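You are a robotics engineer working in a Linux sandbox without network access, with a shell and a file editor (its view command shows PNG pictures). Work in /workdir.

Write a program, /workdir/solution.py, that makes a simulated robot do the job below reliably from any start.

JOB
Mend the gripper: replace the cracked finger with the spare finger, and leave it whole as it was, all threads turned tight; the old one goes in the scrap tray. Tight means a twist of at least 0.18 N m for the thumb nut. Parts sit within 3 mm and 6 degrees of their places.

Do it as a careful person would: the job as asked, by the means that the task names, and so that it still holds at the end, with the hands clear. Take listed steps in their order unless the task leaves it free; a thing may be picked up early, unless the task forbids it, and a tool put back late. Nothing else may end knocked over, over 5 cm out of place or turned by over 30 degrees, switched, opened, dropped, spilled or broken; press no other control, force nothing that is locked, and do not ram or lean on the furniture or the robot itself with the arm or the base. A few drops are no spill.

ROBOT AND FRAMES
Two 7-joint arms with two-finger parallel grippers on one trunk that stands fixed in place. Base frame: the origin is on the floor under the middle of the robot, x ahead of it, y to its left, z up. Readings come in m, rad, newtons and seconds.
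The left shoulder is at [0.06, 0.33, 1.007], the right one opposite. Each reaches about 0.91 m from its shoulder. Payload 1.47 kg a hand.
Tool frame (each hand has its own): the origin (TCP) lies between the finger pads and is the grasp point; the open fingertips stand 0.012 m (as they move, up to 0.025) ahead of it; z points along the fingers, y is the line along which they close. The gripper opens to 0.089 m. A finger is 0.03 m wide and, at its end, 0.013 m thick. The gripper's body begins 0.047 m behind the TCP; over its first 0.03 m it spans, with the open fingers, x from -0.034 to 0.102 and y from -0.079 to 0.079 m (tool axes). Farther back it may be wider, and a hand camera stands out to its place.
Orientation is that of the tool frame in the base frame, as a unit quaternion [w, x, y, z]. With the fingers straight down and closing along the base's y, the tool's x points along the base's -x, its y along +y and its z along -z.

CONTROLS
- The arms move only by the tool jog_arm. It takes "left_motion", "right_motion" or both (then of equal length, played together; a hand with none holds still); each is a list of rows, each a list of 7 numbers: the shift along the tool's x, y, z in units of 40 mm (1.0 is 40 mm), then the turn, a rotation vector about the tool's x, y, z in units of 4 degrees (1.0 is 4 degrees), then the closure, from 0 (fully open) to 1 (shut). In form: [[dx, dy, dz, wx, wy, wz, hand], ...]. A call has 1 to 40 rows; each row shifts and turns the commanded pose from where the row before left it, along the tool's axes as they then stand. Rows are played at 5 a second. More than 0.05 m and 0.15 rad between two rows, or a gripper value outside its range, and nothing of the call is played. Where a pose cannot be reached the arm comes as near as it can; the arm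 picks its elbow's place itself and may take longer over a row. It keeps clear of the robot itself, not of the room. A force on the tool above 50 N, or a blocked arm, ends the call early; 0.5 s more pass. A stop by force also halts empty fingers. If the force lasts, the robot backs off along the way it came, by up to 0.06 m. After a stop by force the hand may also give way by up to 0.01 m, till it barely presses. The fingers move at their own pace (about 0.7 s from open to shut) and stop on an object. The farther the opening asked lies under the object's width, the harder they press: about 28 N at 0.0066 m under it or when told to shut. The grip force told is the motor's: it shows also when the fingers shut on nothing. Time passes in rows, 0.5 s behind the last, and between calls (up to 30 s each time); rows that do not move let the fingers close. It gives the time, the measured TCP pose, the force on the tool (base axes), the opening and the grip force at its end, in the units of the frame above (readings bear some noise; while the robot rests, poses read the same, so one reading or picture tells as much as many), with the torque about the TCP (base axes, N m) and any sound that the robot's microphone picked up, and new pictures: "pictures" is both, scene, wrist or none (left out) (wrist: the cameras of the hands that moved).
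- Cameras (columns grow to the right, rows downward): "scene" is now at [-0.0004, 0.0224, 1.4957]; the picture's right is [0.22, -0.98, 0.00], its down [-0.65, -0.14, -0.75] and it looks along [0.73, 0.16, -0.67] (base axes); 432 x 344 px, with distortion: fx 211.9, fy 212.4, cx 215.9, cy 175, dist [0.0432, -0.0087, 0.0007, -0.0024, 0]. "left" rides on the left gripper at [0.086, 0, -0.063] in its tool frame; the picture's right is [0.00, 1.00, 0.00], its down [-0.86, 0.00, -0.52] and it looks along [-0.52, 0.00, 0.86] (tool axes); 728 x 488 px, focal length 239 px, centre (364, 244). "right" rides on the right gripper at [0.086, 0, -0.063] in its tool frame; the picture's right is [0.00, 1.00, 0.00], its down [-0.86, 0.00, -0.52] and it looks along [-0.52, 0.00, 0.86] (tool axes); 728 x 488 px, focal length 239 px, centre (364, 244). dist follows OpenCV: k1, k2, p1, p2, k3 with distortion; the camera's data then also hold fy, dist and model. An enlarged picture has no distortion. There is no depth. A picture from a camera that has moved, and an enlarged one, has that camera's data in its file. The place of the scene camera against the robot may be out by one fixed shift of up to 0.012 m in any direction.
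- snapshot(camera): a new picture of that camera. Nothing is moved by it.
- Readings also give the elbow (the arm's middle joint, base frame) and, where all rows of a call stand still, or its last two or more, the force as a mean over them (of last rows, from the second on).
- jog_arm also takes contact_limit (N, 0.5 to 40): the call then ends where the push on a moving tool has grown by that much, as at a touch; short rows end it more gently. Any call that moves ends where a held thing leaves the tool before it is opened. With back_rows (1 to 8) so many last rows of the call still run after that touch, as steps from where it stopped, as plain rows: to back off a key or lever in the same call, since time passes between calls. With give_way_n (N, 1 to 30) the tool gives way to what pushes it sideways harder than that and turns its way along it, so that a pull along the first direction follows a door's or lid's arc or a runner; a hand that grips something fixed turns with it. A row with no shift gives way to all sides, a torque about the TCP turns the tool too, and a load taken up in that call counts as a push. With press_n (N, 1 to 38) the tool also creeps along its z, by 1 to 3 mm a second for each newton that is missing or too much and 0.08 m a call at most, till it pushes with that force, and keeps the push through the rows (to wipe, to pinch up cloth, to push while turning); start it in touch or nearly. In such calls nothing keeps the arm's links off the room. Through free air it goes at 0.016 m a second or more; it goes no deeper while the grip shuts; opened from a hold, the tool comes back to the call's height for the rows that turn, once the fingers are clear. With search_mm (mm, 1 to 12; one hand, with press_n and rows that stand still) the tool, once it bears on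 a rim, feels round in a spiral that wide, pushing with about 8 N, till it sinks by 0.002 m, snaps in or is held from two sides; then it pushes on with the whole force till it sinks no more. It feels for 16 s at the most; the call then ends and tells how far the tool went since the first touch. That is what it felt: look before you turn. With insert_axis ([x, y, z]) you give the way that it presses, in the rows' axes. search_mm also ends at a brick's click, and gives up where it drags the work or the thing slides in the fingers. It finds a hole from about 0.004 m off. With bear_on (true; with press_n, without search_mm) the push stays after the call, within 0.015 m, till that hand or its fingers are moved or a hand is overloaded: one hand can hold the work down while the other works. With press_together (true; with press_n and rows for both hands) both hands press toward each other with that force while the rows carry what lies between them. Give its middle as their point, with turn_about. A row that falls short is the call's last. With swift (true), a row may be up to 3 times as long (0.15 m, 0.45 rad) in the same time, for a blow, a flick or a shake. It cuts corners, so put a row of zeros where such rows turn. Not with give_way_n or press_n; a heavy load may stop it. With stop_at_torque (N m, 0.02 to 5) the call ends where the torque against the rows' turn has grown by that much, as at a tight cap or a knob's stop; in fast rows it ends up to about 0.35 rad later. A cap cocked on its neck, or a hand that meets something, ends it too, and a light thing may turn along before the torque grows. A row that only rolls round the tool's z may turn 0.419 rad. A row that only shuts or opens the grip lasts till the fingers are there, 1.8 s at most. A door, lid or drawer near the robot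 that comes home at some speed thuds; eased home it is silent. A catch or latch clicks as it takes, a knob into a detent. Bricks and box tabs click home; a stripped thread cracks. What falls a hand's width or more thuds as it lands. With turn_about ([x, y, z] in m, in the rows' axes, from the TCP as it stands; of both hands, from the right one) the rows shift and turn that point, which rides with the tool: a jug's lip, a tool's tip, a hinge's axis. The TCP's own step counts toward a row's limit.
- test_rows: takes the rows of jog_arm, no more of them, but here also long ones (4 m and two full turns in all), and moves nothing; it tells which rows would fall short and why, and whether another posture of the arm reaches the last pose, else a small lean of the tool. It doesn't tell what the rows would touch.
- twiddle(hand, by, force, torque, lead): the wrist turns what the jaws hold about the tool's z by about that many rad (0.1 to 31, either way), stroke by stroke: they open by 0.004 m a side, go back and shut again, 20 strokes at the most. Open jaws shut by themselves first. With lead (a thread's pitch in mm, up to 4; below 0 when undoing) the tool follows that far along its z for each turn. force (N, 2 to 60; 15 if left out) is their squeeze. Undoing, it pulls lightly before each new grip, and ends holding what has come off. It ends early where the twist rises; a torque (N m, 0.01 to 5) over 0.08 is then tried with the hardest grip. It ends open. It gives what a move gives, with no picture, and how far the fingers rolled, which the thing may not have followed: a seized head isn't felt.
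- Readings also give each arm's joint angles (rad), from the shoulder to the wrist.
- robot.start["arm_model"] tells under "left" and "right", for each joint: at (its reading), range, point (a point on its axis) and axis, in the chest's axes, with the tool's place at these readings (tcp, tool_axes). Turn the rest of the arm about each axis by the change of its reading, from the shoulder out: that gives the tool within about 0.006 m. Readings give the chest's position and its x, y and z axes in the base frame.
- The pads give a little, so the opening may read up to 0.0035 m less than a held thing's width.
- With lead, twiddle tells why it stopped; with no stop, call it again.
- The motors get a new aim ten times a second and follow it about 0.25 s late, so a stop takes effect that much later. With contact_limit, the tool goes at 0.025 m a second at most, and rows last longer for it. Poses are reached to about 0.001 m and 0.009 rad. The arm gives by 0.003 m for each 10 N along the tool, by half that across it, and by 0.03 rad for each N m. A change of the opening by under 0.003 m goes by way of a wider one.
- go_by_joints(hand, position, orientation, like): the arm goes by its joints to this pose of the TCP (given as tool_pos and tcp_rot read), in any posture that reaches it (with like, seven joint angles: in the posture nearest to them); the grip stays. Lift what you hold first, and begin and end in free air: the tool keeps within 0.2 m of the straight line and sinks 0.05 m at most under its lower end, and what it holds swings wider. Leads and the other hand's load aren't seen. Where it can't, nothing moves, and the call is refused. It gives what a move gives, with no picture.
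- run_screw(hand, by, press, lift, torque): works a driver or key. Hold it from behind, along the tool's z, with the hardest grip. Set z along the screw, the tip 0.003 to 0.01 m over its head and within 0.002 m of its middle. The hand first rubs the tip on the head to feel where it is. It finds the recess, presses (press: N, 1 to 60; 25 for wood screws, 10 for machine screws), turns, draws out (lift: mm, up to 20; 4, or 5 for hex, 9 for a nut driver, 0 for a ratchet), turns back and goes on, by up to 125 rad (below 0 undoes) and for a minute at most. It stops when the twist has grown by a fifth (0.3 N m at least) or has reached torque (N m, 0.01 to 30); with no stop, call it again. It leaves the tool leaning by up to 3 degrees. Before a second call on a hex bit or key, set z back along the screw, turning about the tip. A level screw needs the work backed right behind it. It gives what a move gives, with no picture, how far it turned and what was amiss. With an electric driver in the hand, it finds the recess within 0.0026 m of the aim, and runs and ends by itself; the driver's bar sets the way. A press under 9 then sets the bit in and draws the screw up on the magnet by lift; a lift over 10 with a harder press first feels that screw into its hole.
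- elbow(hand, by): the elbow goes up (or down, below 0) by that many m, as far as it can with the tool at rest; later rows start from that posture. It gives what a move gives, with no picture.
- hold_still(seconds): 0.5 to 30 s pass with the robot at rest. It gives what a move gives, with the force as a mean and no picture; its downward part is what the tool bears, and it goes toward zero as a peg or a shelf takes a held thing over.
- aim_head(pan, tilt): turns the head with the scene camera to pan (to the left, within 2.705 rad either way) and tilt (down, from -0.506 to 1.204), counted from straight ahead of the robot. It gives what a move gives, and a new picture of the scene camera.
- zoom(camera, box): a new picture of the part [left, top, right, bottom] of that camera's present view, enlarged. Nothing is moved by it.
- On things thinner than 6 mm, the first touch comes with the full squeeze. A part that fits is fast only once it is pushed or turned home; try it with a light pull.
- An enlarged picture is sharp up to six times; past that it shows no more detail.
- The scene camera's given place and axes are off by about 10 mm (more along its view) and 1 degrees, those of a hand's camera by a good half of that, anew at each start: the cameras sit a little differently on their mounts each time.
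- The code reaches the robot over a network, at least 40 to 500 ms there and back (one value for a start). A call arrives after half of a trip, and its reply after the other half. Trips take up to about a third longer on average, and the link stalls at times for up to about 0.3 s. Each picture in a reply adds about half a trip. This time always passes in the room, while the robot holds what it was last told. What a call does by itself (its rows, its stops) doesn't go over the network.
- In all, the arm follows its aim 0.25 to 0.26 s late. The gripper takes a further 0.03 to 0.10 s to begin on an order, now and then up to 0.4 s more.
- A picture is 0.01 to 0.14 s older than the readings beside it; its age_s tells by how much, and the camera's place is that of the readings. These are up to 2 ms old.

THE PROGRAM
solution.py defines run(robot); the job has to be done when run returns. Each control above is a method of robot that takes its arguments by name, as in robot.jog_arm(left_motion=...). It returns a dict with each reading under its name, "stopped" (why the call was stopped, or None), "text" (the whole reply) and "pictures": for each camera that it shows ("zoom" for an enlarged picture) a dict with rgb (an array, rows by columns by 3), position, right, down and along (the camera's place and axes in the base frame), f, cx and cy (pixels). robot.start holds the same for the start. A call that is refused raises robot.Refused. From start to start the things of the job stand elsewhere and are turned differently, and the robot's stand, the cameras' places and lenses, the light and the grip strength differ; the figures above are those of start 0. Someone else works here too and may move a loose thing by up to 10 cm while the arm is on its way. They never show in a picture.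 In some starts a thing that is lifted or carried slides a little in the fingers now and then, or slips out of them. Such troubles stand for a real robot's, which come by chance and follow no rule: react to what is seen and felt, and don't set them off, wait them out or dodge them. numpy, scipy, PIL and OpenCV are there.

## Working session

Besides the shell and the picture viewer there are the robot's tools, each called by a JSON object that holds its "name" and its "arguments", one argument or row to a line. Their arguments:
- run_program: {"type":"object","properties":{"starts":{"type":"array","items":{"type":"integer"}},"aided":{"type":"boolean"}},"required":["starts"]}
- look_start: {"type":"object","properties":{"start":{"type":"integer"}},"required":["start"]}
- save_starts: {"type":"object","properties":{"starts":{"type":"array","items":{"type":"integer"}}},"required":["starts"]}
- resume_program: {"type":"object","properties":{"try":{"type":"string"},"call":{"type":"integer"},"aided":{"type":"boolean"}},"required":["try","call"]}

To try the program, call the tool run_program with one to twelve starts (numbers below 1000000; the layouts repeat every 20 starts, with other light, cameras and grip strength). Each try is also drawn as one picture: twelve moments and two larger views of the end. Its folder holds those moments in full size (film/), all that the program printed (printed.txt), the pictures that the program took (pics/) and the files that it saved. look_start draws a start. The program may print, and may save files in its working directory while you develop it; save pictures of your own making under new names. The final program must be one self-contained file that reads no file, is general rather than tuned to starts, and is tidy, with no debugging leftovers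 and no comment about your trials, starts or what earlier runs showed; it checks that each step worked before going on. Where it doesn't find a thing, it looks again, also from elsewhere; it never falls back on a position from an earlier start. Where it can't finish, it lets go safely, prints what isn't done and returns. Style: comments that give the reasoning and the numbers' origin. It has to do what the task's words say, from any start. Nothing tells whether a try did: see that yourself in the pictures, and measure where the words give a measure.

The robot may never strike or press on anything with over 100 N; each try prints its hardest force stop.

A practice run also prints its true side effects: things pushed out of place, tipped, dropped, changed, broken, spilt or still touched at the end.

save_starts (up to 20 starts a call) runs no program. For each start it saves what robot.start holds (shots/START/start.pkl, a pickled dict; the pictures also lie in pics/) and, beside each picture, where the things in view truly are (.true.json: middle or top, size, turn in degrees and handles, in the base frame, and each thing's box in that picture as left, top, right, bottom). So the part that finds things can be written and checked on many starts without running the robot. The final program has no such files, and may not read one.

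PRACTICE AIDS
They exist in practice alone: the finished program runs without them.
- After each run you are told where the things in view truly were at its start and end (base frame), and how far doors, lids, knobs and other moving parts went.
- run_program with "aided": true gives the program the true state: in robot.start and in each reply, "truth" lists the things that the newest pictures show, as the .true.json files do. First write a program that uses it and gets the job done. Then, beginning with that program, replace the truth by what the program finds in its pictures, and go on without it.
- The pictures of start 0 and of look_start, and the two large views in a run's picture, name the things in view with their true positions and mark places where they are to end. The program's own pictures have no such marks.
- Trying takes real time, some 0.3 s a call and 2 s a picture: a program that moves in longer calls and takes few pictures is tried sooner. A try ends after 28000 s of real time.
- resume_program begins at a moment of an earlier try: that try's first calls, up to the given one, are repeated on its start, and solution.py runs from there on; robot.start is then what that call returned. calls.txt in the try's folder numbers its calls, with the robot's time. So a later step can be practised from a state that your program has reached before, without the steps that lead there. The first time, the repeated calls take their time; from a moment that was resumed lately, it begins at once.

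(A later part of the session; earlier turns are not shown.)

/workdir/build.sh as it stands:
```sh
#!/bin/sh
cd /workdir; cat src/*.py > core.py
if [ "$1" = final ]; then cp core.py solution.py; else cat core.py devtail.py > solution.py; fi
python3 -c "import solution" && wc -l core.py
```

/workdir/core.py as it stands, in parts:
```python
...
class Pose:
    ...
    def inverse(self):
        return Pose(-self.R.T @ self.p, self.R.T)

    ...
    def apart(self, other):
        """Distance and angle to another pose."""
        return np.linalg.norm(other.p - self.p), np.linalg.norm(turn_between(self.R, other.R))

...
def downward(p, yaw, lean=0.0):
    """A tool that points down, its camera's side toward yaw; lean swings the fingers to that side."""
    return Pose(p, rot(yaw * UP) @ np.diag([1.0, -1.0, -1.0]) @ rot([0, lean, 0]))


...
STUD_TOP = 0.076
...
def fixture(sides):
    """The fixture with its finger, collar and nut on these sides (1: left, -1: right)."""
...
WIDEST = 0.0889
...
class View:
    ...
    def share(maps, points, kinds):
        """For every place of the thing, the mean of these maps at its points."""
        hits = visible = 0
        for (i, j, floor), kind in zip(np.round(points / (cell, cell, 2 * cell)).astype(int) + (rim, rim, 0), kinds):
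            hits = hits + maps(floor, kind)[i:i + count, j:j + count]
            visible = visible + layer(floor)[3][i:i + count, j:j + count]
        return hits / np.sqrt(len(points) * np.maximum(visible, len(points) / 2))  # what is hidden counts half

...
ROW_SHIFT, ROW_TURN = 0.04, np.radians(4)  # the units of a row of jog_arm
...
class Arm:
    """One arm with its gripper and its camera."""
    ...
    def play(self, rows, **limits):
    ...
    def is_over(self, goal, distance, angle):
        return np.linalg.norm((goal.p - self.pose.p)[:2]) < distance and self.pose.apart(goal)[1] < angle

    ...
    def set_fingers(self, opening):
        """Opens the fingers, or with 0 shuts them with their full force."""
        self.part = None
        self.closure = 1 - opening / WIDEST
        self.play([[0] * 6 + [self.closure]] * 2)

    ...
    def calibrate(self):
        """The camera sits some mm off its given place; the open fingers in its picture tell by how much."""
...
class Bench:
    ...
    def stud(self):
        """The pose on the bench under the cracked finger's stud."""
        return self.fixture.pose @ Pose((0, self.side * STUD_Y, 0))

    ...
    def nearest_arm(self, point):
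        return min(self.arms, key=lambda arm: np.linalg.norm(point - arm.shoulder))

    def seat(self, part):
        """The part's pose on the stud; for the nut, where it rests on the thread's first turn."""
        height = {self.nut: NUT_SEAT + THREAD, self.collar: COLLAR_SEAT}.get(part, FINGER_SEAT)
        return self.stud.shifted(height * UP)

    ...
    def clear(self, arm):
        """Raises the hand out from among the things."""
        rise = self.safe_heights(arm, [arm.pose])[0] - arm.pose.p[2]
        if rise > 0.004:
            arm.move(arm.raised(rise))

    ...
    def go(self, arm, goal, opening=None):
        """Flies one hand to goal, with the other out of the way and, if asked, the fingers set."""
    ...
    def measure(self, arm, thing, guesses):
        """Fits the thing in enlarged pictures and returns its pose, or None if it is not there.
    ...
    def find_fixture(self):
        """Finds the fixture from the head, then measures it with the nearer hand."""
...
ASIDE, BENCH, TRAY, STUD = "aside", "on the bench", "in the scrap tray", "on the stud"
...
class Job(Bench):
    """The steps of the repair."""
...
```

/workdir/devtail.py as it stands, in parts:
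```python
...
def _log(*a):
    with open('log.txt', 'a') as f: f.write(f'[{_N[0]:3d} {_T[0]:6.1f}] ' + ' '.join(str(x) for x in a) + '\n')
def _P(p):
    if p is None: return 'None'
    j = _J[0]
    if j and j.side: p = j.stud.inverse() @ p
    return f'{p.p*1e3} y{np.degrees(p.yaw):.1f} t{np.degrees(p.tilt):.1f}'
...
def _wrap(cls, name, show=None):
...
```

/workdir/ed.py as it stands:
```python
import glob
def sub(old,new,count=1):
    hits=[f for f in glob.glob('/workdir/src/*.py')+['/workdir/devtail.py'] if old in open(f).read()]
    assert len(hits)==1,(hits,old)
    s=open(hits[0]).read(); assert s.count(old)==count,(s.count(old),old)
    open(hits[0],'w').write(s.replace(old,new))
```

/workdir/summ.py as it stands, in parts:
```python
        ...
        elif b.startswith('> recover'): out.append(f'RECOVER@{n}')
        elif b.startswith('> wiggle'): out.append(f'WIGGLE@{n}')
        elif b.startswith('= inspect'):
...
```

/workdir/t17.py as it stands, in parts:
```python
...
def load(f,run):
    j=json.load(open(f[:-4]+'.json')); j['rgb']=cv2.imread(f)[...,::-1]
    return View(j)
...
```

```bash
cd /workdir; python3 summ.py runs/024_*; grep -h 'gripper  0.9. 0.9. s' runs/024_*/log.txt | cut -c1-120; grep -n -A28 -m1 'unscrew' runs/024_start15/log.txt >/dev/null; awk '/> place .* aside/{c++} c>=1' runs/024_start15/log.txt | head -50 | cut -c1-200
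```

```text
024_start3 170 tw-14 tw-14 tw-7. T@38(z100) P:colR P:craL P:spaR T@95(z82) WIGGLE@98 STOP@99: row 3 (right hand): it sank and bears again, or is held from two side P:colR P:thuR tw14. tw14. tw7.8! tw0.0! | gri0.88 spa0.24 thu0.81 col0.86 cra0.76 tray0.37
024_start5 178 none@9:spa none@11:spa tw-14 tw-14 tw-9. none@46:tray P:colL none@62:thu P:craL P:spaL T@96(z74) P:colL P:thuL T@141(z101) tw14. tw14. tw7.8! tw0.0! | gri0.87 spa0.74 thu0.85 col0.85 cra0.83 tray0.45
024_start6 171 tw-14 tw-14 tw-7. T@38(z99) none@44:tray P:colL none@60:thu none@62:spa P:craL P:spaL T@95(z76) P:colL T@113(z89) P:thuL T@134(z102) tw14. tw14. tw8.0! tw0.0! | gri0.91 spa0.81 thu0.74 col0.85 cra0.75 tray0.48
024_start7 170 tw-14 tw-14 tw-7. T@38(z98) P:colR P:craR P:spaR SLID@88[-1.3  0.1  1. ]0 T@89(z80) WIGGLE@92 P:colR P:thuR T@131(z101) tw14. tw14. tw7.8! tw0.0! | gri0.89 spa0.78 thu0.85 col0.93 cra0.88 tray0.45
024_start10 171 none@9:spa tw-14 tw-14 tw-7.off P:colR P:craL P:spaR T@88(z85) WIGGLE@91 STOP@92: row 3 (right hand): it sank and bears again, or is held from two side P:colR P:thuR tw14. tw14. tw8.0! tw0.0! | gri0.88 spa0.67 thu0.79 col0.83 cra0.88 tray0.44
024_start13 177 tw-14 tw-14 tw-7. T@38(z99) P:colR P:craL P:spaR P:colR T@109(z102) P:thuR tw14. tw14. tw7.7! tw0.0! | gri0.89 spa0.73 thu0.90 col0.87 cra0.79 tray0.50
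024_start15 219 tw-14 tw-14 tw-5. T@38(z98) T@41(z98) T@44(z98) none@50:tray STOP@53: row 12 (left hand): the held thing left the tool RECOVER@54 tilt@62:thu54 P:colL none@72:tray tilt@73:thu54 P:craR P:thuR tilt@99:thu53 tilt@103:thu54 RECOVER@104 STOP@105: row 1 (right hand): the held thing left the tool P:spaR none@118:thu P:spaL T@138(z79) P:colL P:thuL tw14. tw14. tw8.0! tw0.0! | gri0.90 spa0.78 thu0.80 col0.87 cra0.75 tray0.41
024_start16 216 tw-14 tw-14 tw-6. T@38(z100) T@41(z101) T@44(z101) none@51:spa T@53(z27) P:colR none@68:spa P:craR P:spaR P:spaR T@121(z101) P:colR T@147(z102) P:thuR T@179(z100) tw14. tw14. tw7.6! tw0.0! | gri0.90 spa0.71 thu0.79 col0.84 cra0.82 tray0.37
[  7   14.6] = measure left gripper  0.97 0.98 s0.34 s0.55 s0.69 0.88 [656.6  -0.1 739.6] y0.1 t0.0
[  7   14.7] = measure right gripper  0.96 0.98 s0.30 s0.64 s0.62 0.74 [656.5   0.6 739.9] y-0.0 t0.1
[ 47  235.7] > place left aside
[ 48  235.7] = measure left thumb nut  0.94 [ 0.9 -2.1 81.1] y120.4 t0.1
[ 48  235.7] = inspect left True [-0.6  0.  24.1] pitch 0.3
[ 49  242.1]   jog l le=25 [  -0.1 -101.7   59. ] y-32.1 t179.4 F [ 0  0 -1] w 25.2 
[ 50  242.1] = spot_tray   0.12 s0.11 s0.11 None
[ 51  242.1] = measure left spare finger  0.92 [ -72.9 -215.9    0.6] y165.8 t0.1
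[ 52  242.1] = measure left thumb nut  0.89 [  -0.5 -101.6   34.9] y-32.1 t0.2
[ 52  242.1] = inspect left True [-0.6  0.  24. ] pitch 0.4
[ 53  246.5]   jog l le=19 co=6 [   1.1 -105.6   41.5] y-32.0 t179.6 F [0 0 1] w 0.1 stopped in row 12 (left hand): the held thing left the tool
[ 54  247.7] > recover thumb nut left
[ 55  248.8]   jog l le=2 [   1.7 -104.8   70.2] y-32.0 t179.6 F [0 0 0] w 0.1 
[ 56  250.2]   jog l le=2 [   1.7 -104.9   70. ] y-32.0 t179.6 F [ 0  0 -1] w 59.6 
[ 56  250.2] > find thumb nut left
[ 62  250.2] = measure left thumb nut  0.01 0.00 s0.47 0.29 0.50 s0.04 s0.34 0.15 0.34 s0.06 s0.36 0.25 0.96 [  13.2 -126.2    5.9] y110.4 t54.2
[ 62  250.2] > bring collar aside
[ 62  250.2] > pick collar aside
[ 62  250.2] = plan_grasp collar aside left [ 0.1  0.2 87.8] y-1.2 t180.0 open 0.039
[ 63  257.2]   jog l le=2 [   1.8 -104.8   70. ] y-32.0 t179.6 F [0 0 0] w 38.6 
[ 64  259.5]   jog l le=8 [ -1.9  -0.4 108.4] y-1.3 t179.9 F [0 0 0] w 38.6 
[ 65  259.5] = measure left gripper  0.94 [-0.3 36.1  0.1] y-0.2 t0.1
[ 65  259.5] > find collar left
[ 66  259.5] = measure left collar  0.87 [-0.7  0.  59.8] y0.0 t3.8
[ 67  263.4]   jog l le=13 co=6 [ 0.6 -1.1 87.4] y-1.5 t176.0 F [1 0 0] w 38.6 
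[ 68  264.8]   jog l le=2 [ 0.6 -1.1 87.4] y-1.5 t176.0 F [0 1 0] w 22.6 
[ 69  267.7]   jog l le=11 co=6 [  1.7  -0.4 106.7] y-1.5 t176.0 F [0 0 1] w 22.6 
[ 69  267.7] > place left aside
[ 70  267.7] = measure left collar  1.00 [ 1.  -0.4 79.3] y-1.5 t0.5
[ 70  267.7] = inspect left True [ 1.2  0.  27.4] pitch -3.5
[ 71  271.5]   jog l le=11 [ -57.6 -145.7   62.6] y-37.0 t176.6 F [-1 -1  0] w 22.6 
[ 72  271.5] = spot_tray   0.12 s0.17 s0.10 None
[ 73  271.5] = measure left thumb nut  0.90 [  13.6 -126.8    6.3] y110.7 t53.5
[ 74  271.5] = measure left spare finger  0.87 [ -71.5 -216.2    0. ] y166.0 t0.1
[ 75  271.5] = measure left collar  1.00 [ -57.8 -145.5   35.2] y-37.0 t0.3
[ 75  271.5] = inspect left True [ 1.3  0.  27.3] pitch -3.7
[ 76  277.7]   jog l le=20 co=6 [ -61.4 -142.8   27.6] y-37.5 t176.7 F [0 0 2] w 22.6 
[ 77  279.0]   jog l le=2 [ -61.6 -143.7   26.2] y-37.5 t176.7 F [0 1 0] w 36.8 
[ 78  280.2]   jog l le=2 [ -60.7 -143.3   62.2] y-37.5 t176.7 F [ 0  1 -1] w 36.8 
[ 78  280.2] > find collar left
[ 79  280.2] = measure left collar  1.00 [ -61.2 -143.3    0.5] y-37.5 t0.1
[ 79  280.2] > bring cracked finger in the scrap tray
[ 79  280.2] > pick cracked finger in the scrap tray
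[ 79  280.2] = plan_grasp cracked finger in the scrap tray right [-28.8   0.2  75.8] y0.0 t180.0 open 0.036
[ 80  287.2]   jog l le=30 [-274.   327.8  308.8] y11.2 t179.8 F [0 0 0] w 36.8 
[ 81  288.7]   jog r ri=2 [-279.9 -454.2  305.4] y-11.6 t179.7 F [ 0 -1  0] w 35.6 
[ 82  295.4]   jog r ri=30 [-28.6  -0.1  92.5] y-0.2 t179.5 F [0 1 0] w 35.6 
[ 83  295.4] = measure right gripper  0.90 [ 0.3 37.8  0.4] y-0.2 t0.5
[ 83  295.4] > find cracked finger right
[ 84  295.4] = measure right cracked finger  0.96 [-0.4 -0.3 49.3] y-0.2 t2.7
[ 85  298.8]   jog r ri=10 co=6 [-29.5   1.4  76.2] y-0.2 t177.4 F [-1  0  0] w 35.6 
[ 86  300.2]   jog r ri=2 [-28.9   1.2  76.4] y-0.3 t177.5 F [ 1 -2  0] w 20.0 
```

```bash
cd /workdir && p(){ awk -v a=$2 -v b=$3 '{n=substr($0,2,3)+0} n>=a&&n<=b' runs/$1/log.txt | cut -c1-${4:-175} | sed 's/^\(.....\).......\]/\1/; s/= measure //; s/  */ /g'; echo; }; declare -f p > p.sh; p 024_start3 85 106 250; p 024_start7 84 99; p 024_start10 83 97
```

```text
[ 85 307.8] jog l le=24 [-330.1 423.1 307.5] y11.5 t179.9 F [0 0 0] w 39.8 
[ 86 313.1] jog r ri=23 [ -28.7 -193.2 60.1] y16.4 t179.4 F [0 0 0] w 36.9 
[ 86 313.1] > find spare finger right
[ 87 313.1] right spare finger 0.92 [ 0.6 -180.9 0.4] y17.0 t0.2
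[ 88 318.0] jog r ri=20 co=6 [ -25.9 -188.1 28.3] y17.5 t179.5 F [0 0 0] w 36.9 
[ 89 319.4] jog r ri=2 [ -26. -188.1 28.5] y17.5 t179.5 F [0 0 0] w 20.1 
[ 90 321.0] jog r ri=5 co=6 [ -26. -188.2 35.8] y17.5 t179.5 F [ 0 0 -2] w 20.1 
[ 90 321.0] > place right on the stud
[ 91 321.0] right spare finger 0.85 [ 1.7 -179.4 8.6] y17.2 t0.7
[ 91 321.0] = inspect right True [28.9 0.2 27.4] pitch -0.3
[ 92 324.6] jog r ri=13 [-28.8 -1.2 110.7] y0.1 t179.5 F [ 0 0 -1] w 20.1 
[ 93 324.6] right gripper 0.94 [ 0.2 35.8 0.7] y0.3 t0.4
[ 94 324.6] right spare finger 0.83 [-0.8 -0.9 82. ] y-0.2 t0.5
[ 94 324.6] = inspect right True [28.1 0.2 28.2] pitch 0.1
[ 95 329.6] jog r ri=20 co=6 [-28. 0.2 81.6] y0.0 t179.8 F [ 0 -1 0] w 20.1 stopped in row 19 (right hand): TOUCH
[ 97 330.7] right gripper 0.98 [ 0.3 36.2 -0.7] y0.2 t0.3
[ 98 330.7] right spare finger 0.79 [-0. 0.2 54.5] y-0.2 t0.3
[ 98 330.7] = inspect right True [28.1 0.1 28.3] pitch 0.2
[ 98 330.7] > wiggle_down
[ 99 338.8] jog r ri=3 pr=12 se=2 [-28.5 -1. 74.9] y0.0 t179.1 F [0 0 0] w 20.1 stopped in row 3 (right hand): it sank and bears again, or is held from two sides the right tool went since the first touch: [-0.0008, -0.0004, 0.0001]
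[101 339.9] right gripper 0.97 [ 0.6 35.3 -1. ] y0.3 t0.4
[102 339.9] right spare finger 0.79 [-0.6 -0.1 47.9] y-0.2 t0.8
[102 339.9] = inspect right True [28.1 0.1 28.3] pitch 0.2
[103 341.6] jog r ri=2 [-28.6 -1.3 75. ] y0.0 t179.1 F [0 0 1] w 33.9 
[104 342.6] jog r ri=1 [-29.8 -0.2 93.5] y0.0 t179.1 F [ 0 0 -1] w 33.9 
[105 342.6] right gripper 0.96 [-0.7 36.2 -0.7] y0.3 t0.3
[105 342.6] > find spare finger right
[106 342.6] right spare finger 0.98 [-0.4 -0.2 48.9] y-0.1 t1.4
[106 342.6] > bring collar on the stud
[106 342.6] > pick collar on the stud
[106 342.6] = plan_grasp collar on the stud right [-79.2 -82.4 27.2] y-2.1 t180.0 open 0.039

[ 84 310.7] jog r ri=5 co=6 [ -36.4 -129.2 34.2] y-67.6 t179.6 F [1 0 0] w 20.0 
[ 84 310.7] > place right on the stud
[ 85 310.7] right spare finger 0.81 [ -25.1 -156.8 9.4] y-67.6 t0.6
[ 85 310.7] = inspect right True [29.7 0. 25. ] pitch -0.2
[ 86 314.6] jog r ri=13 [-28.7 -1.2 109.3] y0.4 t179.6 F [ 0 0 -1] w 20.0 
[ 87 314.6] right gripper 0.90 [ 0.9 35.7 -0.1] y-0.0 t0.2
[ 88 314.6] right spare finger 0.79 [-1.2 -0.5 83.3] y0.3 t0.6
[ 88 314.6] = inspect right True [28.4 0.1 26. ] pitch 0.2
[ 89 319.9] jog r ri=20 co=6 [-28.8 0.2 80.3] y-0.2 t179.7 F [-1 0 1] w 20.0 stopped in row 19 (right hand): TOUCH
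[ 91 321.1] right gripper 0.97 [ 0.4 36.8 -0.4] y-0.1 t0.2
[ 92 321.1] right spare finger 0.80 [-0.3 -0.7 54.7] y-0.2 t0.3
[ 92 321.1] = inspect right True [28.5 0.1 26.2] pitch 0.5
[ 92 321.1] > wiggle_down
[ 93 339.7] jog r ri=3 pr=12 se=2 [-29.6 -0.6 74. ] y-1.1 t179.5 F [-1 6 6] w 20.0 the right tool went since the first touch: [-0.0002, 0.0001, 0.0]
[ 94 339.7] right gripper 0.96 [-0.3 35.8 0.5] y0.0 t0.3
[ 95 339.7] right spare finger 0.78 [-0.3 -0.7 47.5] y-1.2 t0.2
[ 95 339.7] = inspect right True [28.5 0. 26.2] pitch 0.4
[ 96 342.5] jog r ri=2 [-29.5 -0.6 73.9] y-1.1 t179.5 F [-1 0 -1] w 33.9 
[ 97 343.5] jog r ri=1 [-29.8 -6.3 85.9] y-0.6 t179.4 F [ 0 1 -1] w 33.9 
[ 98 343.5] right gripper 0.94 [ 0.2 35.8 -0.6] y0.1 t0.3
[ 98 343.5] > find spare finger right
[ 99 343.5] right spare finger 0.96 [-0.3 0.1 50.3] y-0.6 t3.3
[ 99 343.5] > bring collar on the stud
[ 99 343.5] > pick collar on the stud
[ 99 343.5] = plan_grasp collar on the stud right [ 60.9 -183.9 27.5] y32.4 t180.0 open 0.039

[ 83 322.3] jog r ri=5 co=6 [ -54.9 -222.4 36.8] y6.8 t179.9 F [-1 0 0] w 20.1 
[ 83 322.3] > place right on the stud
[ 84 322.3] right spare finger 0.82 [ -25.2 -219.1 8.6] y6.6 t0.5
[ 84 322.3] = inspect right True [29.9 0.1 28.2] pitch -0.5
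[ 85 326.1] jog r ri=14 [-29.4 0.8 111.8] y0.5 t179.3 F [-1 -1 0] w 20.1 
[ 86 326.1] right gripper 0.92 [ 0.7 36.9 -0.9] y-0.2 t0.2
[ 87 326.1] right spare finger 0.76 [-1. -0. 83.3] y0.3 t0.6
[ 87 326.1] = inspect right True [29. 0.1 29.1] pitch -0.1
[ 88 331.2] jog r ri=20 co=6 [-29.2 0.8 84.6] y0.1 t179.6 F [0 0 0] w 20.1 stopped in row 18 (right hand): TOUCH
[ 90 332.3] right gripper 0.96 [ 0.2 37. 0.7] y-0.1 t0.3
[ 91 332.3] right spare finger 0.80 [ 0.6 0.3 55.2] y0.0 t0.5
[ 91 332.3] = inspect right True [29.2 0.1 29. ] pitch -0.1
[ 91 332.3] > wiggle_down
[ 92 335.9] jog r ri=3 pr=12 se=2 [-29.3 0.6 77.1] y-0.1 t179.4 F [-1 0 1] w 20.1 stopped in row 3 (right hand): it sank and bears again, or is held from two sides the
[ 94 337.1] right gripper 0.98 [ 0.7 36.4 0.3] y-0.2 t0.5
[ 95 337.1] right spare finger 0.82 [ 0.4 0.5 48.3] y-0.1 t0.7
[ 95 337.1] = inspect right True [29.3 0. 28.9] pitch -0.1
[ 96 339.0] jog r ri=2 [-29.3 0.6 77. ] y-0.1 t179.4 F [0 0 0] w 34.0 
[ 97 339.9] jog r ri=1 [-29.8 -0.3 93.4] y-0.1 t179.7 F [ 0 0 -1] w 34.0 
```

```bash
cd /workdir && . ./p.sh; p 024_start15 35 47 150; p 024_start15 95 132 150
```

```text
[ 35 216.0] left thumb nut 0.98 [-0.1 -0.3 73.9] y0.0 t0.3
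[ 35 216.0] = nut_rise left 5.89
[ 36 220.4] jog l le=16 co=6 [ 0.6 -1.3 97.4] y0.3 t179.5 F [0 0 0] w 41.5 
[ 37 221.8] jog l le=2 [ 0.6 -1. 97.5] y0.3 t179.5 F [0 2 0] w 25.2 
[ 38 222.9] jog l le=4 co=6 [ 0.6 -1. 97.5] y0.3 t179.5 F [0 0 0] w 25.2 stopped in row 2 (left hand): TOUCH
[ 40 225.9] jog l le=6 [ 0.9 1. 97.8] y39.8 t179.4 F [ 0 2 -1] w 25.2 
[ 41 227.3] jog l le=4 co=6 [ 0.9 1.1 97.8] y39.6 t179.5 F [0 1 0] w 25.2 stopped in row 4 (left hand): TOUCH
[ 43 230.1] jog l le=5 [ 0.6 1.3 98. ] y80.2 t179.7 F [-3 3 0] w 25.2 
[ 44 231.4] jog l le=4 co=6 [ 0.6 1.3 98. ] y80.0 t179.8 F [0 0 0] w 25.2 stopped in row 3 (left hand): TOUCH
[ 46 234.2] jog l le=5 [-0.6 -0.1 98.4] y120.5 t179.8 F [ 1 1 -2] w 25.2 
[ 47 235.7] jog l le=4 co=6 [ 0.6 -1.7 105.2] y120.4 t179.7 F [0 0 0] w 25.2 
[ 47 235.7] > place left aside

[ 95 316.0] right cracked finger 0.85 [-120.8 33.5 4.3] y93.2 t0.1
[ 96 316.0] = spot_tray 0.12 s0.41 s0.42 [-118.7 -2. 0.8] y92.8 t0.0
[ 96 316.0] > bring thumb nut on the bench
[ 96 316.0] > pick thumb nut on the bench
[ 96 316.0] = plan_grasp thumb nut on the bench right [ 33. -125. 28.4] y5.9 t180.0 open 0.042
[ 97 318.2] jog r ri=2 [-118.3 4.5 61.8] y93.2 t179.6 F [-1 0 0] w 41.7 
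[ 98 321.7] jog r ri=14 [ 32.5 -123. 61.9] y5.8 t179.5 F [0 0 0] w 41.7 
[ 98 321.7] > find thumb nut right
[ 99 321.7] right thumb nut 0.90 [ 13.7 -125.6 6.3] y110.5 t53.3
[100 326.3] jog r ri=18 co=6 [ 32.2 -126.3 28.1] y5.8 t179.8 F [ 0 0 -1] w 41.7 
[101 327.5] jog r ri=2 [ 32.2 -126.2 28.4] y5.8 t179.8 F [ 0 -1 1] w 24.8 
[102 329.1] jog r ri=5 co=6 [ 32.8 -126.8 37.8] y5.8 t179.8 F [-1 0 -1] w 24.8 
[102 329.1] > place right on the bench
[103 329.1] right thumb nut 0.80 [ 13. -128.9 14.6] y5.7 t54.5
[103 329.1] = inspect right True [-19.9 0.1 23.3] pitch 54.3
[104 333.2] jog r ri=13 [ -4.9 -108. 44.8] y36.4 t125.5 F [0 0 0] w 0.0 
[104 333.2] > recover thumb nut right
[105 334.1] jog r ri=1 [ -4.8 -108.1 46.3] y36.5 t125.5 F [2 0 0] w 0.0 stopped in row 1 (right hand): the held thing left the tool
[106 335.5] jog r ri=2 [ -4.9 -108.8 44.9] y36.3 t125.7 F [ 0 0 -1] w 59.7 
[106 335.5] > find thumb nut right
[107 335.5] right thumb nut 0.83 [ 6. -103.6 -0.5] y36.7 t0.0
[107 335.5] > bring collar on the bench
[107 335.5] > bring spare finger on the stud
[107 335.5] > pick spare finger on the stud
[107 335.5] = plan_grasp spare finger on the stud right [ -43.4 -223.5 26.9] y-14.0 t180.0 open 0.036
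[108 336.8] jog r ri=1 [ -6. -108.3 62.3] y36.3 t125.8 F [1 1 0] w 59.7 
[109 338.0] jog r ri=2 [ -5.7 -108.2 62.6] y36.6 t125.7 F [0 1 0] w 35.5 
[110 341.3] jog r ri=13 [ -43.4 -222.6 62.2] y-14.2 t179.7 F [-1 0 0] w 35.5 
[110 341.3] > find spare finger right
[111 341.3] right spare finger 0.98 [ -71.5 -215.3 -0.7] y165.9 t0.0
[112 346.1] jog r ri=19 co=6 [ -44.3 -221.9 26.2] y-14.0 t179.5 F [ 0 -1 1] w 35.5 
[113 347.6] jog r ri=2 [ -44.6 -222.1 26.1] y-14.0 t179.5 F [ 0 -1 1] w 20.1 
[114 349.2] jog r ri=5 co=6 [ -43.8 -222.2 34.5] y-14.0 t179.5 F [1 0 0] w 20.1 
[114 349.2] > place right on the stud
[115 349.2] right spare finger 0.87 [ -71.6 -215.1 8.9] y165.9 t0.5
[115 349.2] = inspect right True [-28.6 -0. 25.9] pitch -0.0
[116 352.2] jog r ri=7 [-109.1 -225.9 44.3] y22.6 t179.7 F [ 0 0 -1] w 20.1 
[118 352.2] right thumb nut 0.00 0.00 s0.00 s0.00 s0.00 s0.00 s0.00 s0.00 s0.00 s0.00 None
[119 352.2] right collar 1.00 [ -62.2 -142.9 0.1] y-37.5 t0.0
[120 352.2] right spare finger 0.84 [-135.4 -237. 18.3] y-157.4 t0.3
[120 352.2] = inspect right True [-28.6 -0. 25.9] pitch -0.0
[121 357.1] jog r ri=12 co=6 [-104.5 -228.4 26.3] y23.0 t179.8 F [1 1 0] w 20.1 
[122 358.4] jog r ri=2 [-104.6 -228.4 26.1] y23.2 t179.8 F [-1 -1 0] w 34.2 
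[123 359.4] jog r ri=2 [-104.7 -227.7 61.8] y23.0 t179.9 F [0 0 0] w 34.2 
[123 359.4] > find spare finger right
[124 359.4] right spare finger 0.98 [-131.8 -239.3 -0.7] y-156.9 t0.1
[124 359.4] > pick spare finger on the stud
[124 359.4] = plan_grasp spare finger on the stud left [-105.1 -227.9 26.3] y-156.9 t180.0 open 0.036
[125 364.5] jog r ri=20 [-278.2 -458.6 306.2] y-11.5 t179.8 F [1 1 0] w 34.2 
[126 371.9] jog l le=33 [-107.1 -228.2 58.6] y-156.8 t179.7 F [0 0 0] w 36.8 
[126 371.9] > find spare finger left
[127 371.9] left spare finger 0.98 [-132.1 -239.5 0.5] y-156.8 t0.0
[128 376.2] jog l le=17 co=6 [-104.1 -228.4 29.5] y-156.8 t179.7 F [ 1 -1 0] w 36.8 
[129 377.5] jog l le=2 [-103.6 -228.3 30. ] y-156.8 t179.7 F [ 1 -1 0] w 20.1 
[130 379.1] jog l le=5 co=6 [-103.3 -228.6 37.2] y-156.8 t179.7 F [-1 0 -1] w 20.1 
[130 379.1] > place left on the stud
[131 379.1] left spare finger 0.87 [-131.8 -240.9 7. ] y-156.8 t0.1
[131 379.1] = inspect left True [31.3 -0. 30. ] pitch -0.3
[132 385.2] jog l le=25 [-33.3 -0.6 115.5] y0.1 t179.5 F [ 1 0 -2] w 20.1 
```

```bash
cd /workdir && . ./p.sh; p 024_start16 49 57 150; p 024_start16 92 134 150;  p 024_start16 146 156 150
```

```text
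[ 49 233.9] jog r ri=18 [ -1.6 -103.8 59.4] y7.5 t179.5 F [0 0 0] w 25.7 
[ 51 233.9] right spare finger 0.00 0.00 s0.00 s0.00 s0.00 s0.00 None
[ 52 233.9] right thumb nut 0.79 [ -1.2 -103.7 33.4] y7.5 t0.3
[ 52 233.9] = inspect right True [ 0.2 0. 26. ] pitch 0.3
[ 53 239.5] jog r ri=18 co=6 [ -0.7 -101.9 27.1] y7.7 t179.5 F [0 0 1] w 25.7 stopped in row 18 (right hand): TOUCH
[ 55 241.9] jog r ri=2 [ -0.7 -101.9 27.1] y7.7 t179.5 F [0 1 0] w 39.4 
[ 56 242.9] jog r ri=2 [ 0.8 -104.6 61.4] y7.7 t179.5 F [0 1 0] w 39.4 
[ 56 242.9] > find thumb nut right
[ 57 242.9] right thumb nut 0.98 [ -0.2 -102.8 -0.1] y7.7 t0.1
[ 57 242.9] > bring collar aside
[ 57 242.9] > pick collar aside
[ 57 242.9] = plan_grasp collar aside right [ 0.5 0.5 87.4] y-0.9 t180.0 open 0.039

[ 92 301.2] jog r ri=18 co=6 [-108.1 110.9 27.6] y101.9 t179.6 F [ 0 1 -1] w 42.0 
[ 93 302.5] jog r ri=2 [-107.7 111.1 27.7] y101.9 t179.6 F [0 0 0] w 26.0 
[ 94 304.8] jog r ri=8 co=6 [-117.9 109.3 27.9] y101.9 t179.7 F [0 0 0] w 26.0 
[ 95 306.4] jog r ri=5 co=6 [-118.5 111.2 37.7] y101.9 t179.7 F [0 0 0] w 26.0 
[ 95 306.4] > place right on the stud
[ 96 306.4] right spare finger 0.80 [-104.5 45.6 11.5] y-77.9 t0.3
[ 96 306.4] = inspect right True [-66.9 0.2 26.5] pitch 0.0
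[ 97 311.3] jog r ri=16 [-70. 174.7 49.4] y179.1 t179.8 F [1 0 0] w 26.0 
[ 98 311.3] = spot_tray 0.12 s0.37 s0.37 [ 2.4 277.4 0.3] y179.9 t0.0
[ 99 311.3] right cracked finger 0.86 [ 40.3 276.8 4.8] y0.1 t0.2
[100 311.3] right spare finger 0.86 [ -2.3 173.8 22.7] y-0.8 t0.3
[100 311.3] = inspect right True [-67.7 0.2 26.8] pitch -0.1
[101 316.2] jog r ri=14 co=6 [-70.7 177.6 28.2] y179.1 t179.7 F [2 1 2] w 26.0 
[102 317.4] jog r ri=2 [-70.6 179. 25.4] y178.8 t179.9 F [ 0 1 -1] w 39.9 
[103 318.5] jog r ri=2 [-71.9 177.6 61.8] y178.8 t179.8 F [0 0 0] w 39.9 
[103 318.5] > find spare finger right
[104 318.5] right spare finger 1.00 [ -3.7 176.6 1.4] y-1.2 t0.2
[104 318.5] > pick spare finger on the stud
[104 318.5] = plan_grasp spare finger on the stud right [-32.7 177.2 28.3] y-1.2 t180.0 open 0.036
[105 320.0] jog r ri=2 [-71.9 177.8 61.9] y178.8 t179.9 F [-1 0 0] w 36.0 
[106 326.3] jog r ri=28 [-33. 177.6 61.1] y-1.0 t179.7 F [-1 -1 0] w 36.0 
[106 326.3] > find spare finger right
[107 326.3] right spare finger 0.81 [ -3.9 176.5 0.2] y-1.2 t0.3
[108 330.9] jog r ri=18 co=6 [-32.4 175.2 27.5] y-1.0 t179.7 F [ 0 1 -1] w 36.0 
[109 332.3] jog r ri=2 [-32.3 175.2 27.8] y-1.3 t179.7 F [1 1 0] w 19.9 
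[110 334.0] jog r ri=5 co=6 [-30.9 177.4 36.7] y-1.3 t179.7 F [0 0 1] w 19.9 
[110 334.0] > place right on the stud
[111 334.0] right spare finger 0.83 [ -1.8 176.5 9.5] y-1.7 t0.2
[111 334.0] = inspect right True [29.2 0.2 27. ] pitch -0.0
[112 337.5] jog r ri=13 [-27.9 1. 109.2] y0.2 t179.6 F [1 1 0] w 19.9 
[113 337.5] right gripper 0.90 [-0.5 36.3 -0.5] y-0.2 t0.4
[114 337.5] right spare finger 0.71 0.71 [ 0.7 0.9 82.1] y-0.0 t0.6
[114 337.5] = inspect right True [28.7 0.1 27.5] pitch 0.2
[115 339.6] jog r ri=3 [-30.5 -1.2 111.9] y0.2 t179.7 F [1 0 0] w 19.9 
[116 339.6] right gripper 0.92 [-1.2 36.8 0.4] y-0.1 t0.4
[117 339.6] right spare finger 0.72 [-0.8 -1.7 84.3] y0.0 t0.1
[117 339.6] = inspect right True [28.6 0.1 27.5] pitch 0.2
[118 341.4] jog r ri=3 [-29.9 1.2 112.1] y0.2 t179.6 F [0 0 0] w 19.9 
[119 341.4] right gripper 0.93 [-0.9 36.4 0.8] y-0.2 t0.3
[120 341.4] right spare finger 0.73 [-0.5 0.9 84.1] y0.0 t0.2
[120 341.4] = inspect right True [28.6 0.1 27.5] pitch 0.2
[121 344.5] jog r ri=21 co=6 [-28. -0.8 101. ] y0.2 t179.7 F [-1 0 -1] w 19.9 stopped in row 9 (right hand): TOUCH
[123 345.6] right gripper 0.92 [ 0. 35.3 0.7] y-0.2 t0.4
[124 345.6] right spare finger 0.82 [ 0.5 0.2 73.1] y0.1 t0.0
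[124 345.6] = inspect right True [28.7 0.1 27.5] pitch 0.2
[125 347.7] jog r ri=4 co=6 [-27.7 0.5 107.9] y0.2 t179.6 F [ 0 -1 -1] w 19.9 
[126 347.7] right spare finger 0.77 [ 1.1 0.4 80.6] y0.1 t0.2
[126 347.7] = inspect right True [28.6 0.1 27.5] pitch 0.2
[127 352.4] jog r ri=19 co=6 [-29.1 -1.7 75.1] y0.2 t179.7 F [0 0 5] w 19.9 
[128 352.4] right gripper 0.98 [-0.3 35.1 -0.3] y-0.2 t0.3
[129 352.4] right spare finger 0.82 [-0.4 -0.2 48. ] y0.1 t0.5
[129 352.4] = inspect right True [28.7 0. 27.6] pitch 0.3
[130 354.7] jog r ri=2 [-29.3 -1.6 75.1] y0.2 t179.8 F [0 0 0] w 34.0 
[131 355.6] jog r ri=1 [-31.3 -1.2 91. ] y0.2 t179.7 F [0 0 1] w 34.0 
[132 355.6] right gripper 0.97 [-0.9 35.7 0.3] y-0.2 t0.3
[132 355.6] > find spare finger right
[133 355.6] right spare finger 0.98 [-0.2 0. 49.2] y0.3 t1.3
[133 355.6] > bring collar on the stud
[133 355.6] > pick collar on the stud
[133 355.6] = plan_grasp collar on the stud right [-78.9 -84.6 27.7] y-10.0 t179.9 open 0.039
[134 357.6] jog r ri=2 [-31.1 -1.2 91. ] y0.2 t179.8 F [-1 0 0] w 38.6 

[146 372.3] right collar 0.98 [-0.1 0.4 86.1] y-0.0 t0.3
[146 372.3] = inspect right True [-0.9 0. 27.5] pitch 1.0
[147 375.6] jog r ri=16 co=6 [ 0.8 1.3 102.5] y-0.0 t178.8 F [0 0 2] w 23.2 stopped in row 11 (right hand): TOUCH
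[149 376.8] right gripper 0.91 [-0.4 37.2 1.1] y-0.3 t0.3
[150 376.8] right collar 1.00 [ 0.8 0.5 74. ] y0.0 t0.4
[150 376.8] = inspect right True [-0.9 -0. 27.5] pitch 1.0
[151 378.8] jog r ri=4 co=6 [ 1.4 1. 106.6] y-0.0 t178.8 F [1 0 0] w 23.2 
[152 378.8] right collar 1.00 [ 1.1 1. 79.1] y0.0 t0.4
[152 378.8] = inspect right True [-0.9 -0. 27.5] pitch 1.0
[153 380.2] jog r ri=2 [ 0.3 -1.3 112.8] y0.3 t178.8 F [0 1 0] w 23.2 
[154 380.2] right gripper 0.93 [-0.6 36.1 0.7] y-0.2 t0.2
[155 380.2] right collar 1.00 [ 0.2 -1.6 84.6] y0.3 t0.4
[155 380.2] = inspect right True [-0.9 -0. 27.5] pitch 1.0
[156 382.0] jog r ri=3 [ -0.7 0.4 111.9] y-0.3 t179.3 F [0 0 0] w 23.2 
```

```bash
cd /workdir && cat > exp_noise.py <<'E'

def _run(robot):
    job = Job(robot)
    for arm in job.arms: arm.calibrate()
    job.find_fixture(); arm = job.nearest_arm(job.stud.p)
    job.go(arm, downward(job.stud((-0.02, 0, 0.125)), job.stud.yaw), 0.042)
    rec = []
    def note(kind, cmd):
        seen = job.measure(arm, job.fixture, [(job.fixture.pose, job.fixture.pose, [0.004] * 3 + [0.008] * 3)])
        if seen is None: return
        top = job.stud((0, 0, STUD_TOP)); err = seen(job.fixture.pose.inverse()(top)) - top
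        inv = job.stud.inverse()
        rec.append((kind, cmd, inv(arm.pose.p), inv(arm.pose.p - err)))
    def rows(*shifts): arm.play([[*(arm.pose.R.T @ job.stud.R @ np.array(s) / 1000 / ROW_SHIFT), 0, 0, 0, arm.closure] for s in shifts])
    note('start', (0, 0, 0))
    for k in range(14): rows((0, 0, 3), (0, 0, -3)); note('updown', (0, 0, 0))
    for k in range(6): rows((0, 0, 0)); note('still', (0, 0, 0))
    for d in (1, -1, 1, -1, 1, 1, 1, -1, -1, -1, 0.5, -0.5, 2, -2): rows((0, d, 0)); note('y', (0, d, 0))
    for d in (1, -1, 1, -1, 1, 1, -1, -1): rows((d, 0, 0)); note('x', (d, 0, 0))
    _pk.dump(rec, open('noise.pkl', 'wb'))
E
cat core.py devtail.py exp_noise.py > solution.py
```

```text
(no output)
```

{"name": "run_program", "arguments": {
  "starts": [16]
}}

```text
start 16: the program ran to its end; ended at 72 s after 94 calls; force stops 0; side effects: none; picture: runs/025_start16/film.png
truly, at the start (base frame, m): orange finger middle [0.464, -0.413, 0.794], turned -135.0 degrees; clamp collar middle [0.49, -0.439, 0.804], turned -135.0 degrees; spare finger middle [0.425, -0.362, 0.746], turned 147.0 degrees; clamp collar middle [0.439, -0.49, 0.804], turned -135.0 degrees; thumb nut middle [0.49, -0.439, 0.817], turned -135.0 degrees; thumb nut middle [0.439, -0.49, 0.817], turned -135.0 degrees; cracked finger middle [0.413, -0.464, 0.794], turned -135.0 degrees; scrap tray top [0.636, -0.297, 0.744], turned 45.0 degrees; leaflet middle [0.689, -0.651, 0.873], turned -128.0 degrees
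truly, at the end (base frame, m): orange finger middle [0.464, -0.413, 0.794], turned -135.0 degrees; clamp collar middle [0.49, -0.439, 0.804], turned -135.0 degrees; spare finger middle [0.425, -0.362, 0.746], turned 147.0 degrees; clamp collar middle [0.439, -0.49, 0.804], turned -135.0 degrees; thumb nut middle [0.49, -0.439, 0.817], turned -135.0 degrees; thumb nut middle [0.439, -0.49, 0.817], turned -135.0 degrees; cracked finger middle [0.413, -0.464, 0.794], turned -135.0 degrees; scrap tray top [0.636, -0.297, 0.744], turned 45.0 degrees; scrap tray middle [0.636, -0.297, 0.754], turned -135.0 degrees; leaflet middle [0.689, -0.651, 0.873], turned -128.0 degrees
```

```bash
cd /workdir && python3 - <<'E'
import pickle,numpy as np
np.set_printoptions(precision=2,suppress=True,linewidth=200)
R=pickle.load(open('runs/025_start16/noise.pkl','rb')); c=np.zeros(3); p0=R[0][3]*1e3
for k,cmd,rd,vis in R:
    c=c+cmd; print(k[:2],c[:2],'read-cmd',rd*1e3-p0-c,'vis-cmd',vis*1e3-p0-c)
E
```

```text
st [0. 0.] read-cmd [-0.18 -0.86  0.44] vis-cmd [0. 0. 0.]
up [0. 0.] read-cmd [-0.11 -0.93  0.34] vis-cmd [-0.02  0.41 -0.08]
up [0. 0.] read-cmd [-0.11 -0.93  0.64] vis-cmd [0.04 0.47 0.17]
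up [0. 0.] read-cmd [1.6  1.05 0.24] vis-cmd [0.65 1.75 0.14]
up [0. 0.] read-cmd [ 0.88 -0.93 -1.96] vis-cmd [ 0.99  0.32 -1.1 ]
up [0. 0.] read-cmd [ 0.96 -0.86 -2.26] vis-cmd [ 1.03  0.59 -1.56]
up [0. 0.] read-cmd [ 0.67 -0.72 -2.36] vis-cmd [ 0.78  0.58 -1.53]
up [0. 0.] read-cmd [-0.81 -0.78 -0.66] vis-cmd [-0.49  0.35 -0.25]
up [0. 0.] read-cmd [ 0.11 -1.   -0.56] vis-cmd [ 0.46  0.68 -0.66]
up [0. 0.] read-cmd [-1.66 -2.05  0.14] vis-cmd [-0.07 -0.61 -0.04]
up [0. 0.] read-cmd [-1.17 -2.13 -0.96] vis-cmd [-1.24  0.11  0.48]
up [0. 0.] read-cmd [-1.87 -0.29 -0.36] vis-cmd [-0.28  0.36 -0.66]
up [0. 0.] read-cmd [-1.02 -1.    0.14] vis-cmd [ 0.6   0.61 -0.09]
up [0. 0.] read-cmd [-0.74 -0.86 -0.26] vis-cmd [ 0.81  0.7  -0.54]
up [0. 0.] read-cmd [-0.74 -0.86 -0.06] vis-cmd [ 0.98  0.78 -0.19]
st [0. 0.] read-cmd [-0.6  -0.86  0.24] vis-cmd [ 0.98  0.69 -0.03]
st [0. 0.] read-cmd [-0.6  -0.86  0.24] vis-cmd [ 0.97  0.69 -0.07]
st [0. 0.] read-cmd [-0.6  -0.86  0.24] vis-cmd [ 0.98  0.69 -0.06]
st [0. 0.] read-cmd [-0.6  -0.86  0.24] vis-cmd [ 0.97  0.69 -0.06]
st [0. 0.] read-cmd [-0.6  -0.86  0.24] vis-cmd [ 0.98  0.69 -0.06]
st [0. 0.] read-cmd [-0.6  -0.86  0.24] vis-cmd [ 0.98  0.69 -0.06]
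y [0. 1.] read-cmd [-0.18 -1.72 -0.46] vis-cmd [ 0.09  0.89 -0.12]
y [0. 0.] read-cmd [ 0.75 -0.08 -1.26] vis-cmd [ 0.41  0.75 -0.16]
y [0. 1.] read-cmd [ 0.32 -0.23  0.34] vis-cmd [ 0.1   0.91 -0.15]
y [0. 0.] read-cmd [-1.31 -0.57  0.04] vis-cmd [-0.61  0.41 -0.09]
y [0. 1.] read-cmd [-1.44  0.41 -1.66] vis-cmd [-0.91  0.49 -1.26]
y [0. 2.] read-cmd [-1.3  -0.87 -0.46] vis-cmd [-0.19  0.73 -0.17]
y [0. 3.] read-cmd [-1.44 -1.45 -1.26] vis-cmd [-0.24 -0.4  -1.34]
y [0. 2.] read-cmd [-1.23 -2.08 -1.66] vis-cmd [-0.   -0.55 -1.26]
y [0. 1.] read-cmd [-1.09 -1.78 -1.26] vis-cmd [ 0.31 -0.43 -1.23]
y [0. 0.] read-cmd [-0.95 -1.07 -0.96] vis-cmd [ 0.49 -0.49 -0.12]
y [0.  0.5] read-cmd [-1.02 -1.5  -1.06] vis-cmd [ 0.43 -0.91 -0.25]
y [0. 0.] read-cmd [-0.95 -1.07 -1.06] vis-cmd [ 0.44 -0.39 -0.23]
y [0. 2.] read-cmd [ 1.32 -0.53 -0.66] vis-cmd [ 0.94  0.11 -0.32]
y [0. 0.] read-cmd [ 1.45 -1.07 -1.96] vis-cmd [ 0.11  0.75 -0.38]
x [1. 0.] read-cmd [-0.54 -1.07 -0.96] vis-cmd [ 0.47 -0.03 -0.47]
x [0. 0.] read-cmd [ 0.39 -1.   -0.86] vis-cmd [ 1.3   0.08 -0.44]
x [1. 0.] read-cmd [ 0.94 -1.43 -0.76] vis-cmd [ 1.49  0.41 -0.46]
x [0. 0.] read-cmd [ 0.53 -2.13 -0.96] vis-cmd [ 0.75 -0.21 -0.47]
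x [1. 0.] read-cmd [ 0.59 -0.23 -1.96] vis-cmd [ 0.93  0.13 -1.51]
x [2. 0.] read-cmd [ 0.87 -0.8  -2.46] vis-cmd [ 0.84  0.33 -1.47]
x [1. 0.] read-cmd [ 0.24 -0.44 -0.96] vis-cmd [ 0.7  -0.06 -0.56]
x [0. 0.] read-cmd [-0.1  -0.79 -1.36] vis-cmd [ 0.38 -0.42 -1.07]
```

```bash
cd /workdir && python3 - <<'E'
from ed import sub
sub("scores *= np.sqrt(share(edges, outline[group, 0], eighths[group]))","scores *= np.sqrt(share(edges, outline[group, 0], eighths[group]).clip(0))")
sub('''        part = arm.part
        for attempt in range(10):''','''        part = arm.part
        for attempt in range(16):''')
sub('''            # The chamfers take up about 2 mm; the arm itself is good to 1 mm.
            if attempt and arm.is_over(tool, *((0.0012, 0.025) if goal == STUD else (0.01, 0.15))):''',
'''            # Every move lands anew within about 1 mm, and the chamfers take up about as much.
            if attempt and arm.is_over(tool, *((0.0025, 0.03) if goal == STUD else (0.01, 0.15))):''')
sub('''            part.pose = self.seat(part)
        self.clear(arm)
''','''            part.pose = self.seat(part)
        arm.set_fingers(0.005)  # till they have opened, every move would be stopped for the lost part
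        self.clear(arm)
''')
sub('''_wrap(Arm, 'wiggle_down')
''','''_wrap(Arm, 'wiggle_down')
_move = Arm.move
def _m(s, *goals, **k):
    ok = _move(s, *goals, **k); d, a = s.pose.apart(goals[-1])
    if ok and (d > 0.0045 or a > 0.04): _log('= OFF', (s.pose.p - goals[-1].p) * 1e3, round(a, 3))
    return ok
Arm.move = _m
''')
E
sed -i "s/        elif b.startswith('> wiggle')/        elif b.startswith('= OFF'): out.append(f'OFF@{n}'+b[5:].replace('  ',' '))\n        elif b.startswith('DROP'): out.append(f'DROP@{n}:'+b[5:8])\n        elif b.startswith('> wiggle')/; s/f'STOP@{n}:{b.split(\"stopped in\")\[1\]\[:70\]}')/'' if 'it sank' in b or 'left the tool' in b else f'STOP@{n}:{b.split(\"stopped in\")[1][:70]}')/" summ.py
cat > exp_drop.py <<'E'

# injected drops: the fingers open for a moment at a chance row while a part is carried
_rng = [None]; _drops = {}; _play = Arm.play
def _p(s, rows, **k):
    if _rng[0] is None: _rng[0] = np.random.default_rng(int(abs(s.mount.p[0]) * 1e7) + SEED)
    part = s.part
    if part and len(rows) > 3 and _drops.get(part.name, 0) < 2 and sum(_drops.values()) < 4 and _rng[0].random() < (0.04 if k else 0.3):
        n = int(_rng[0].integers(1, len(rows)))
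        if not _play(s, rows[:n], **k): return False
        _drops[part.name] = _drops.get(part.name, 0) + 1
        _log('DROP', part.name, _P(s.pose @ s.hold))
        s.robot.jog_arm(**{s.side + '_motion': [[0] * 6 + [1 - (s.opening + 0.012) / WIDEST]] * 2}, pictures='none')
        return _play(s, [[0] * 6 + [1.0]] * 3)
    return _play(s, rows, **k)
Arm.play = _p
SEED = 1
E
./build.sh; cat core.py devtail.py exp_drop.py > solution.py; python3 -c "import solution"
```

```text
1461 core.py
```

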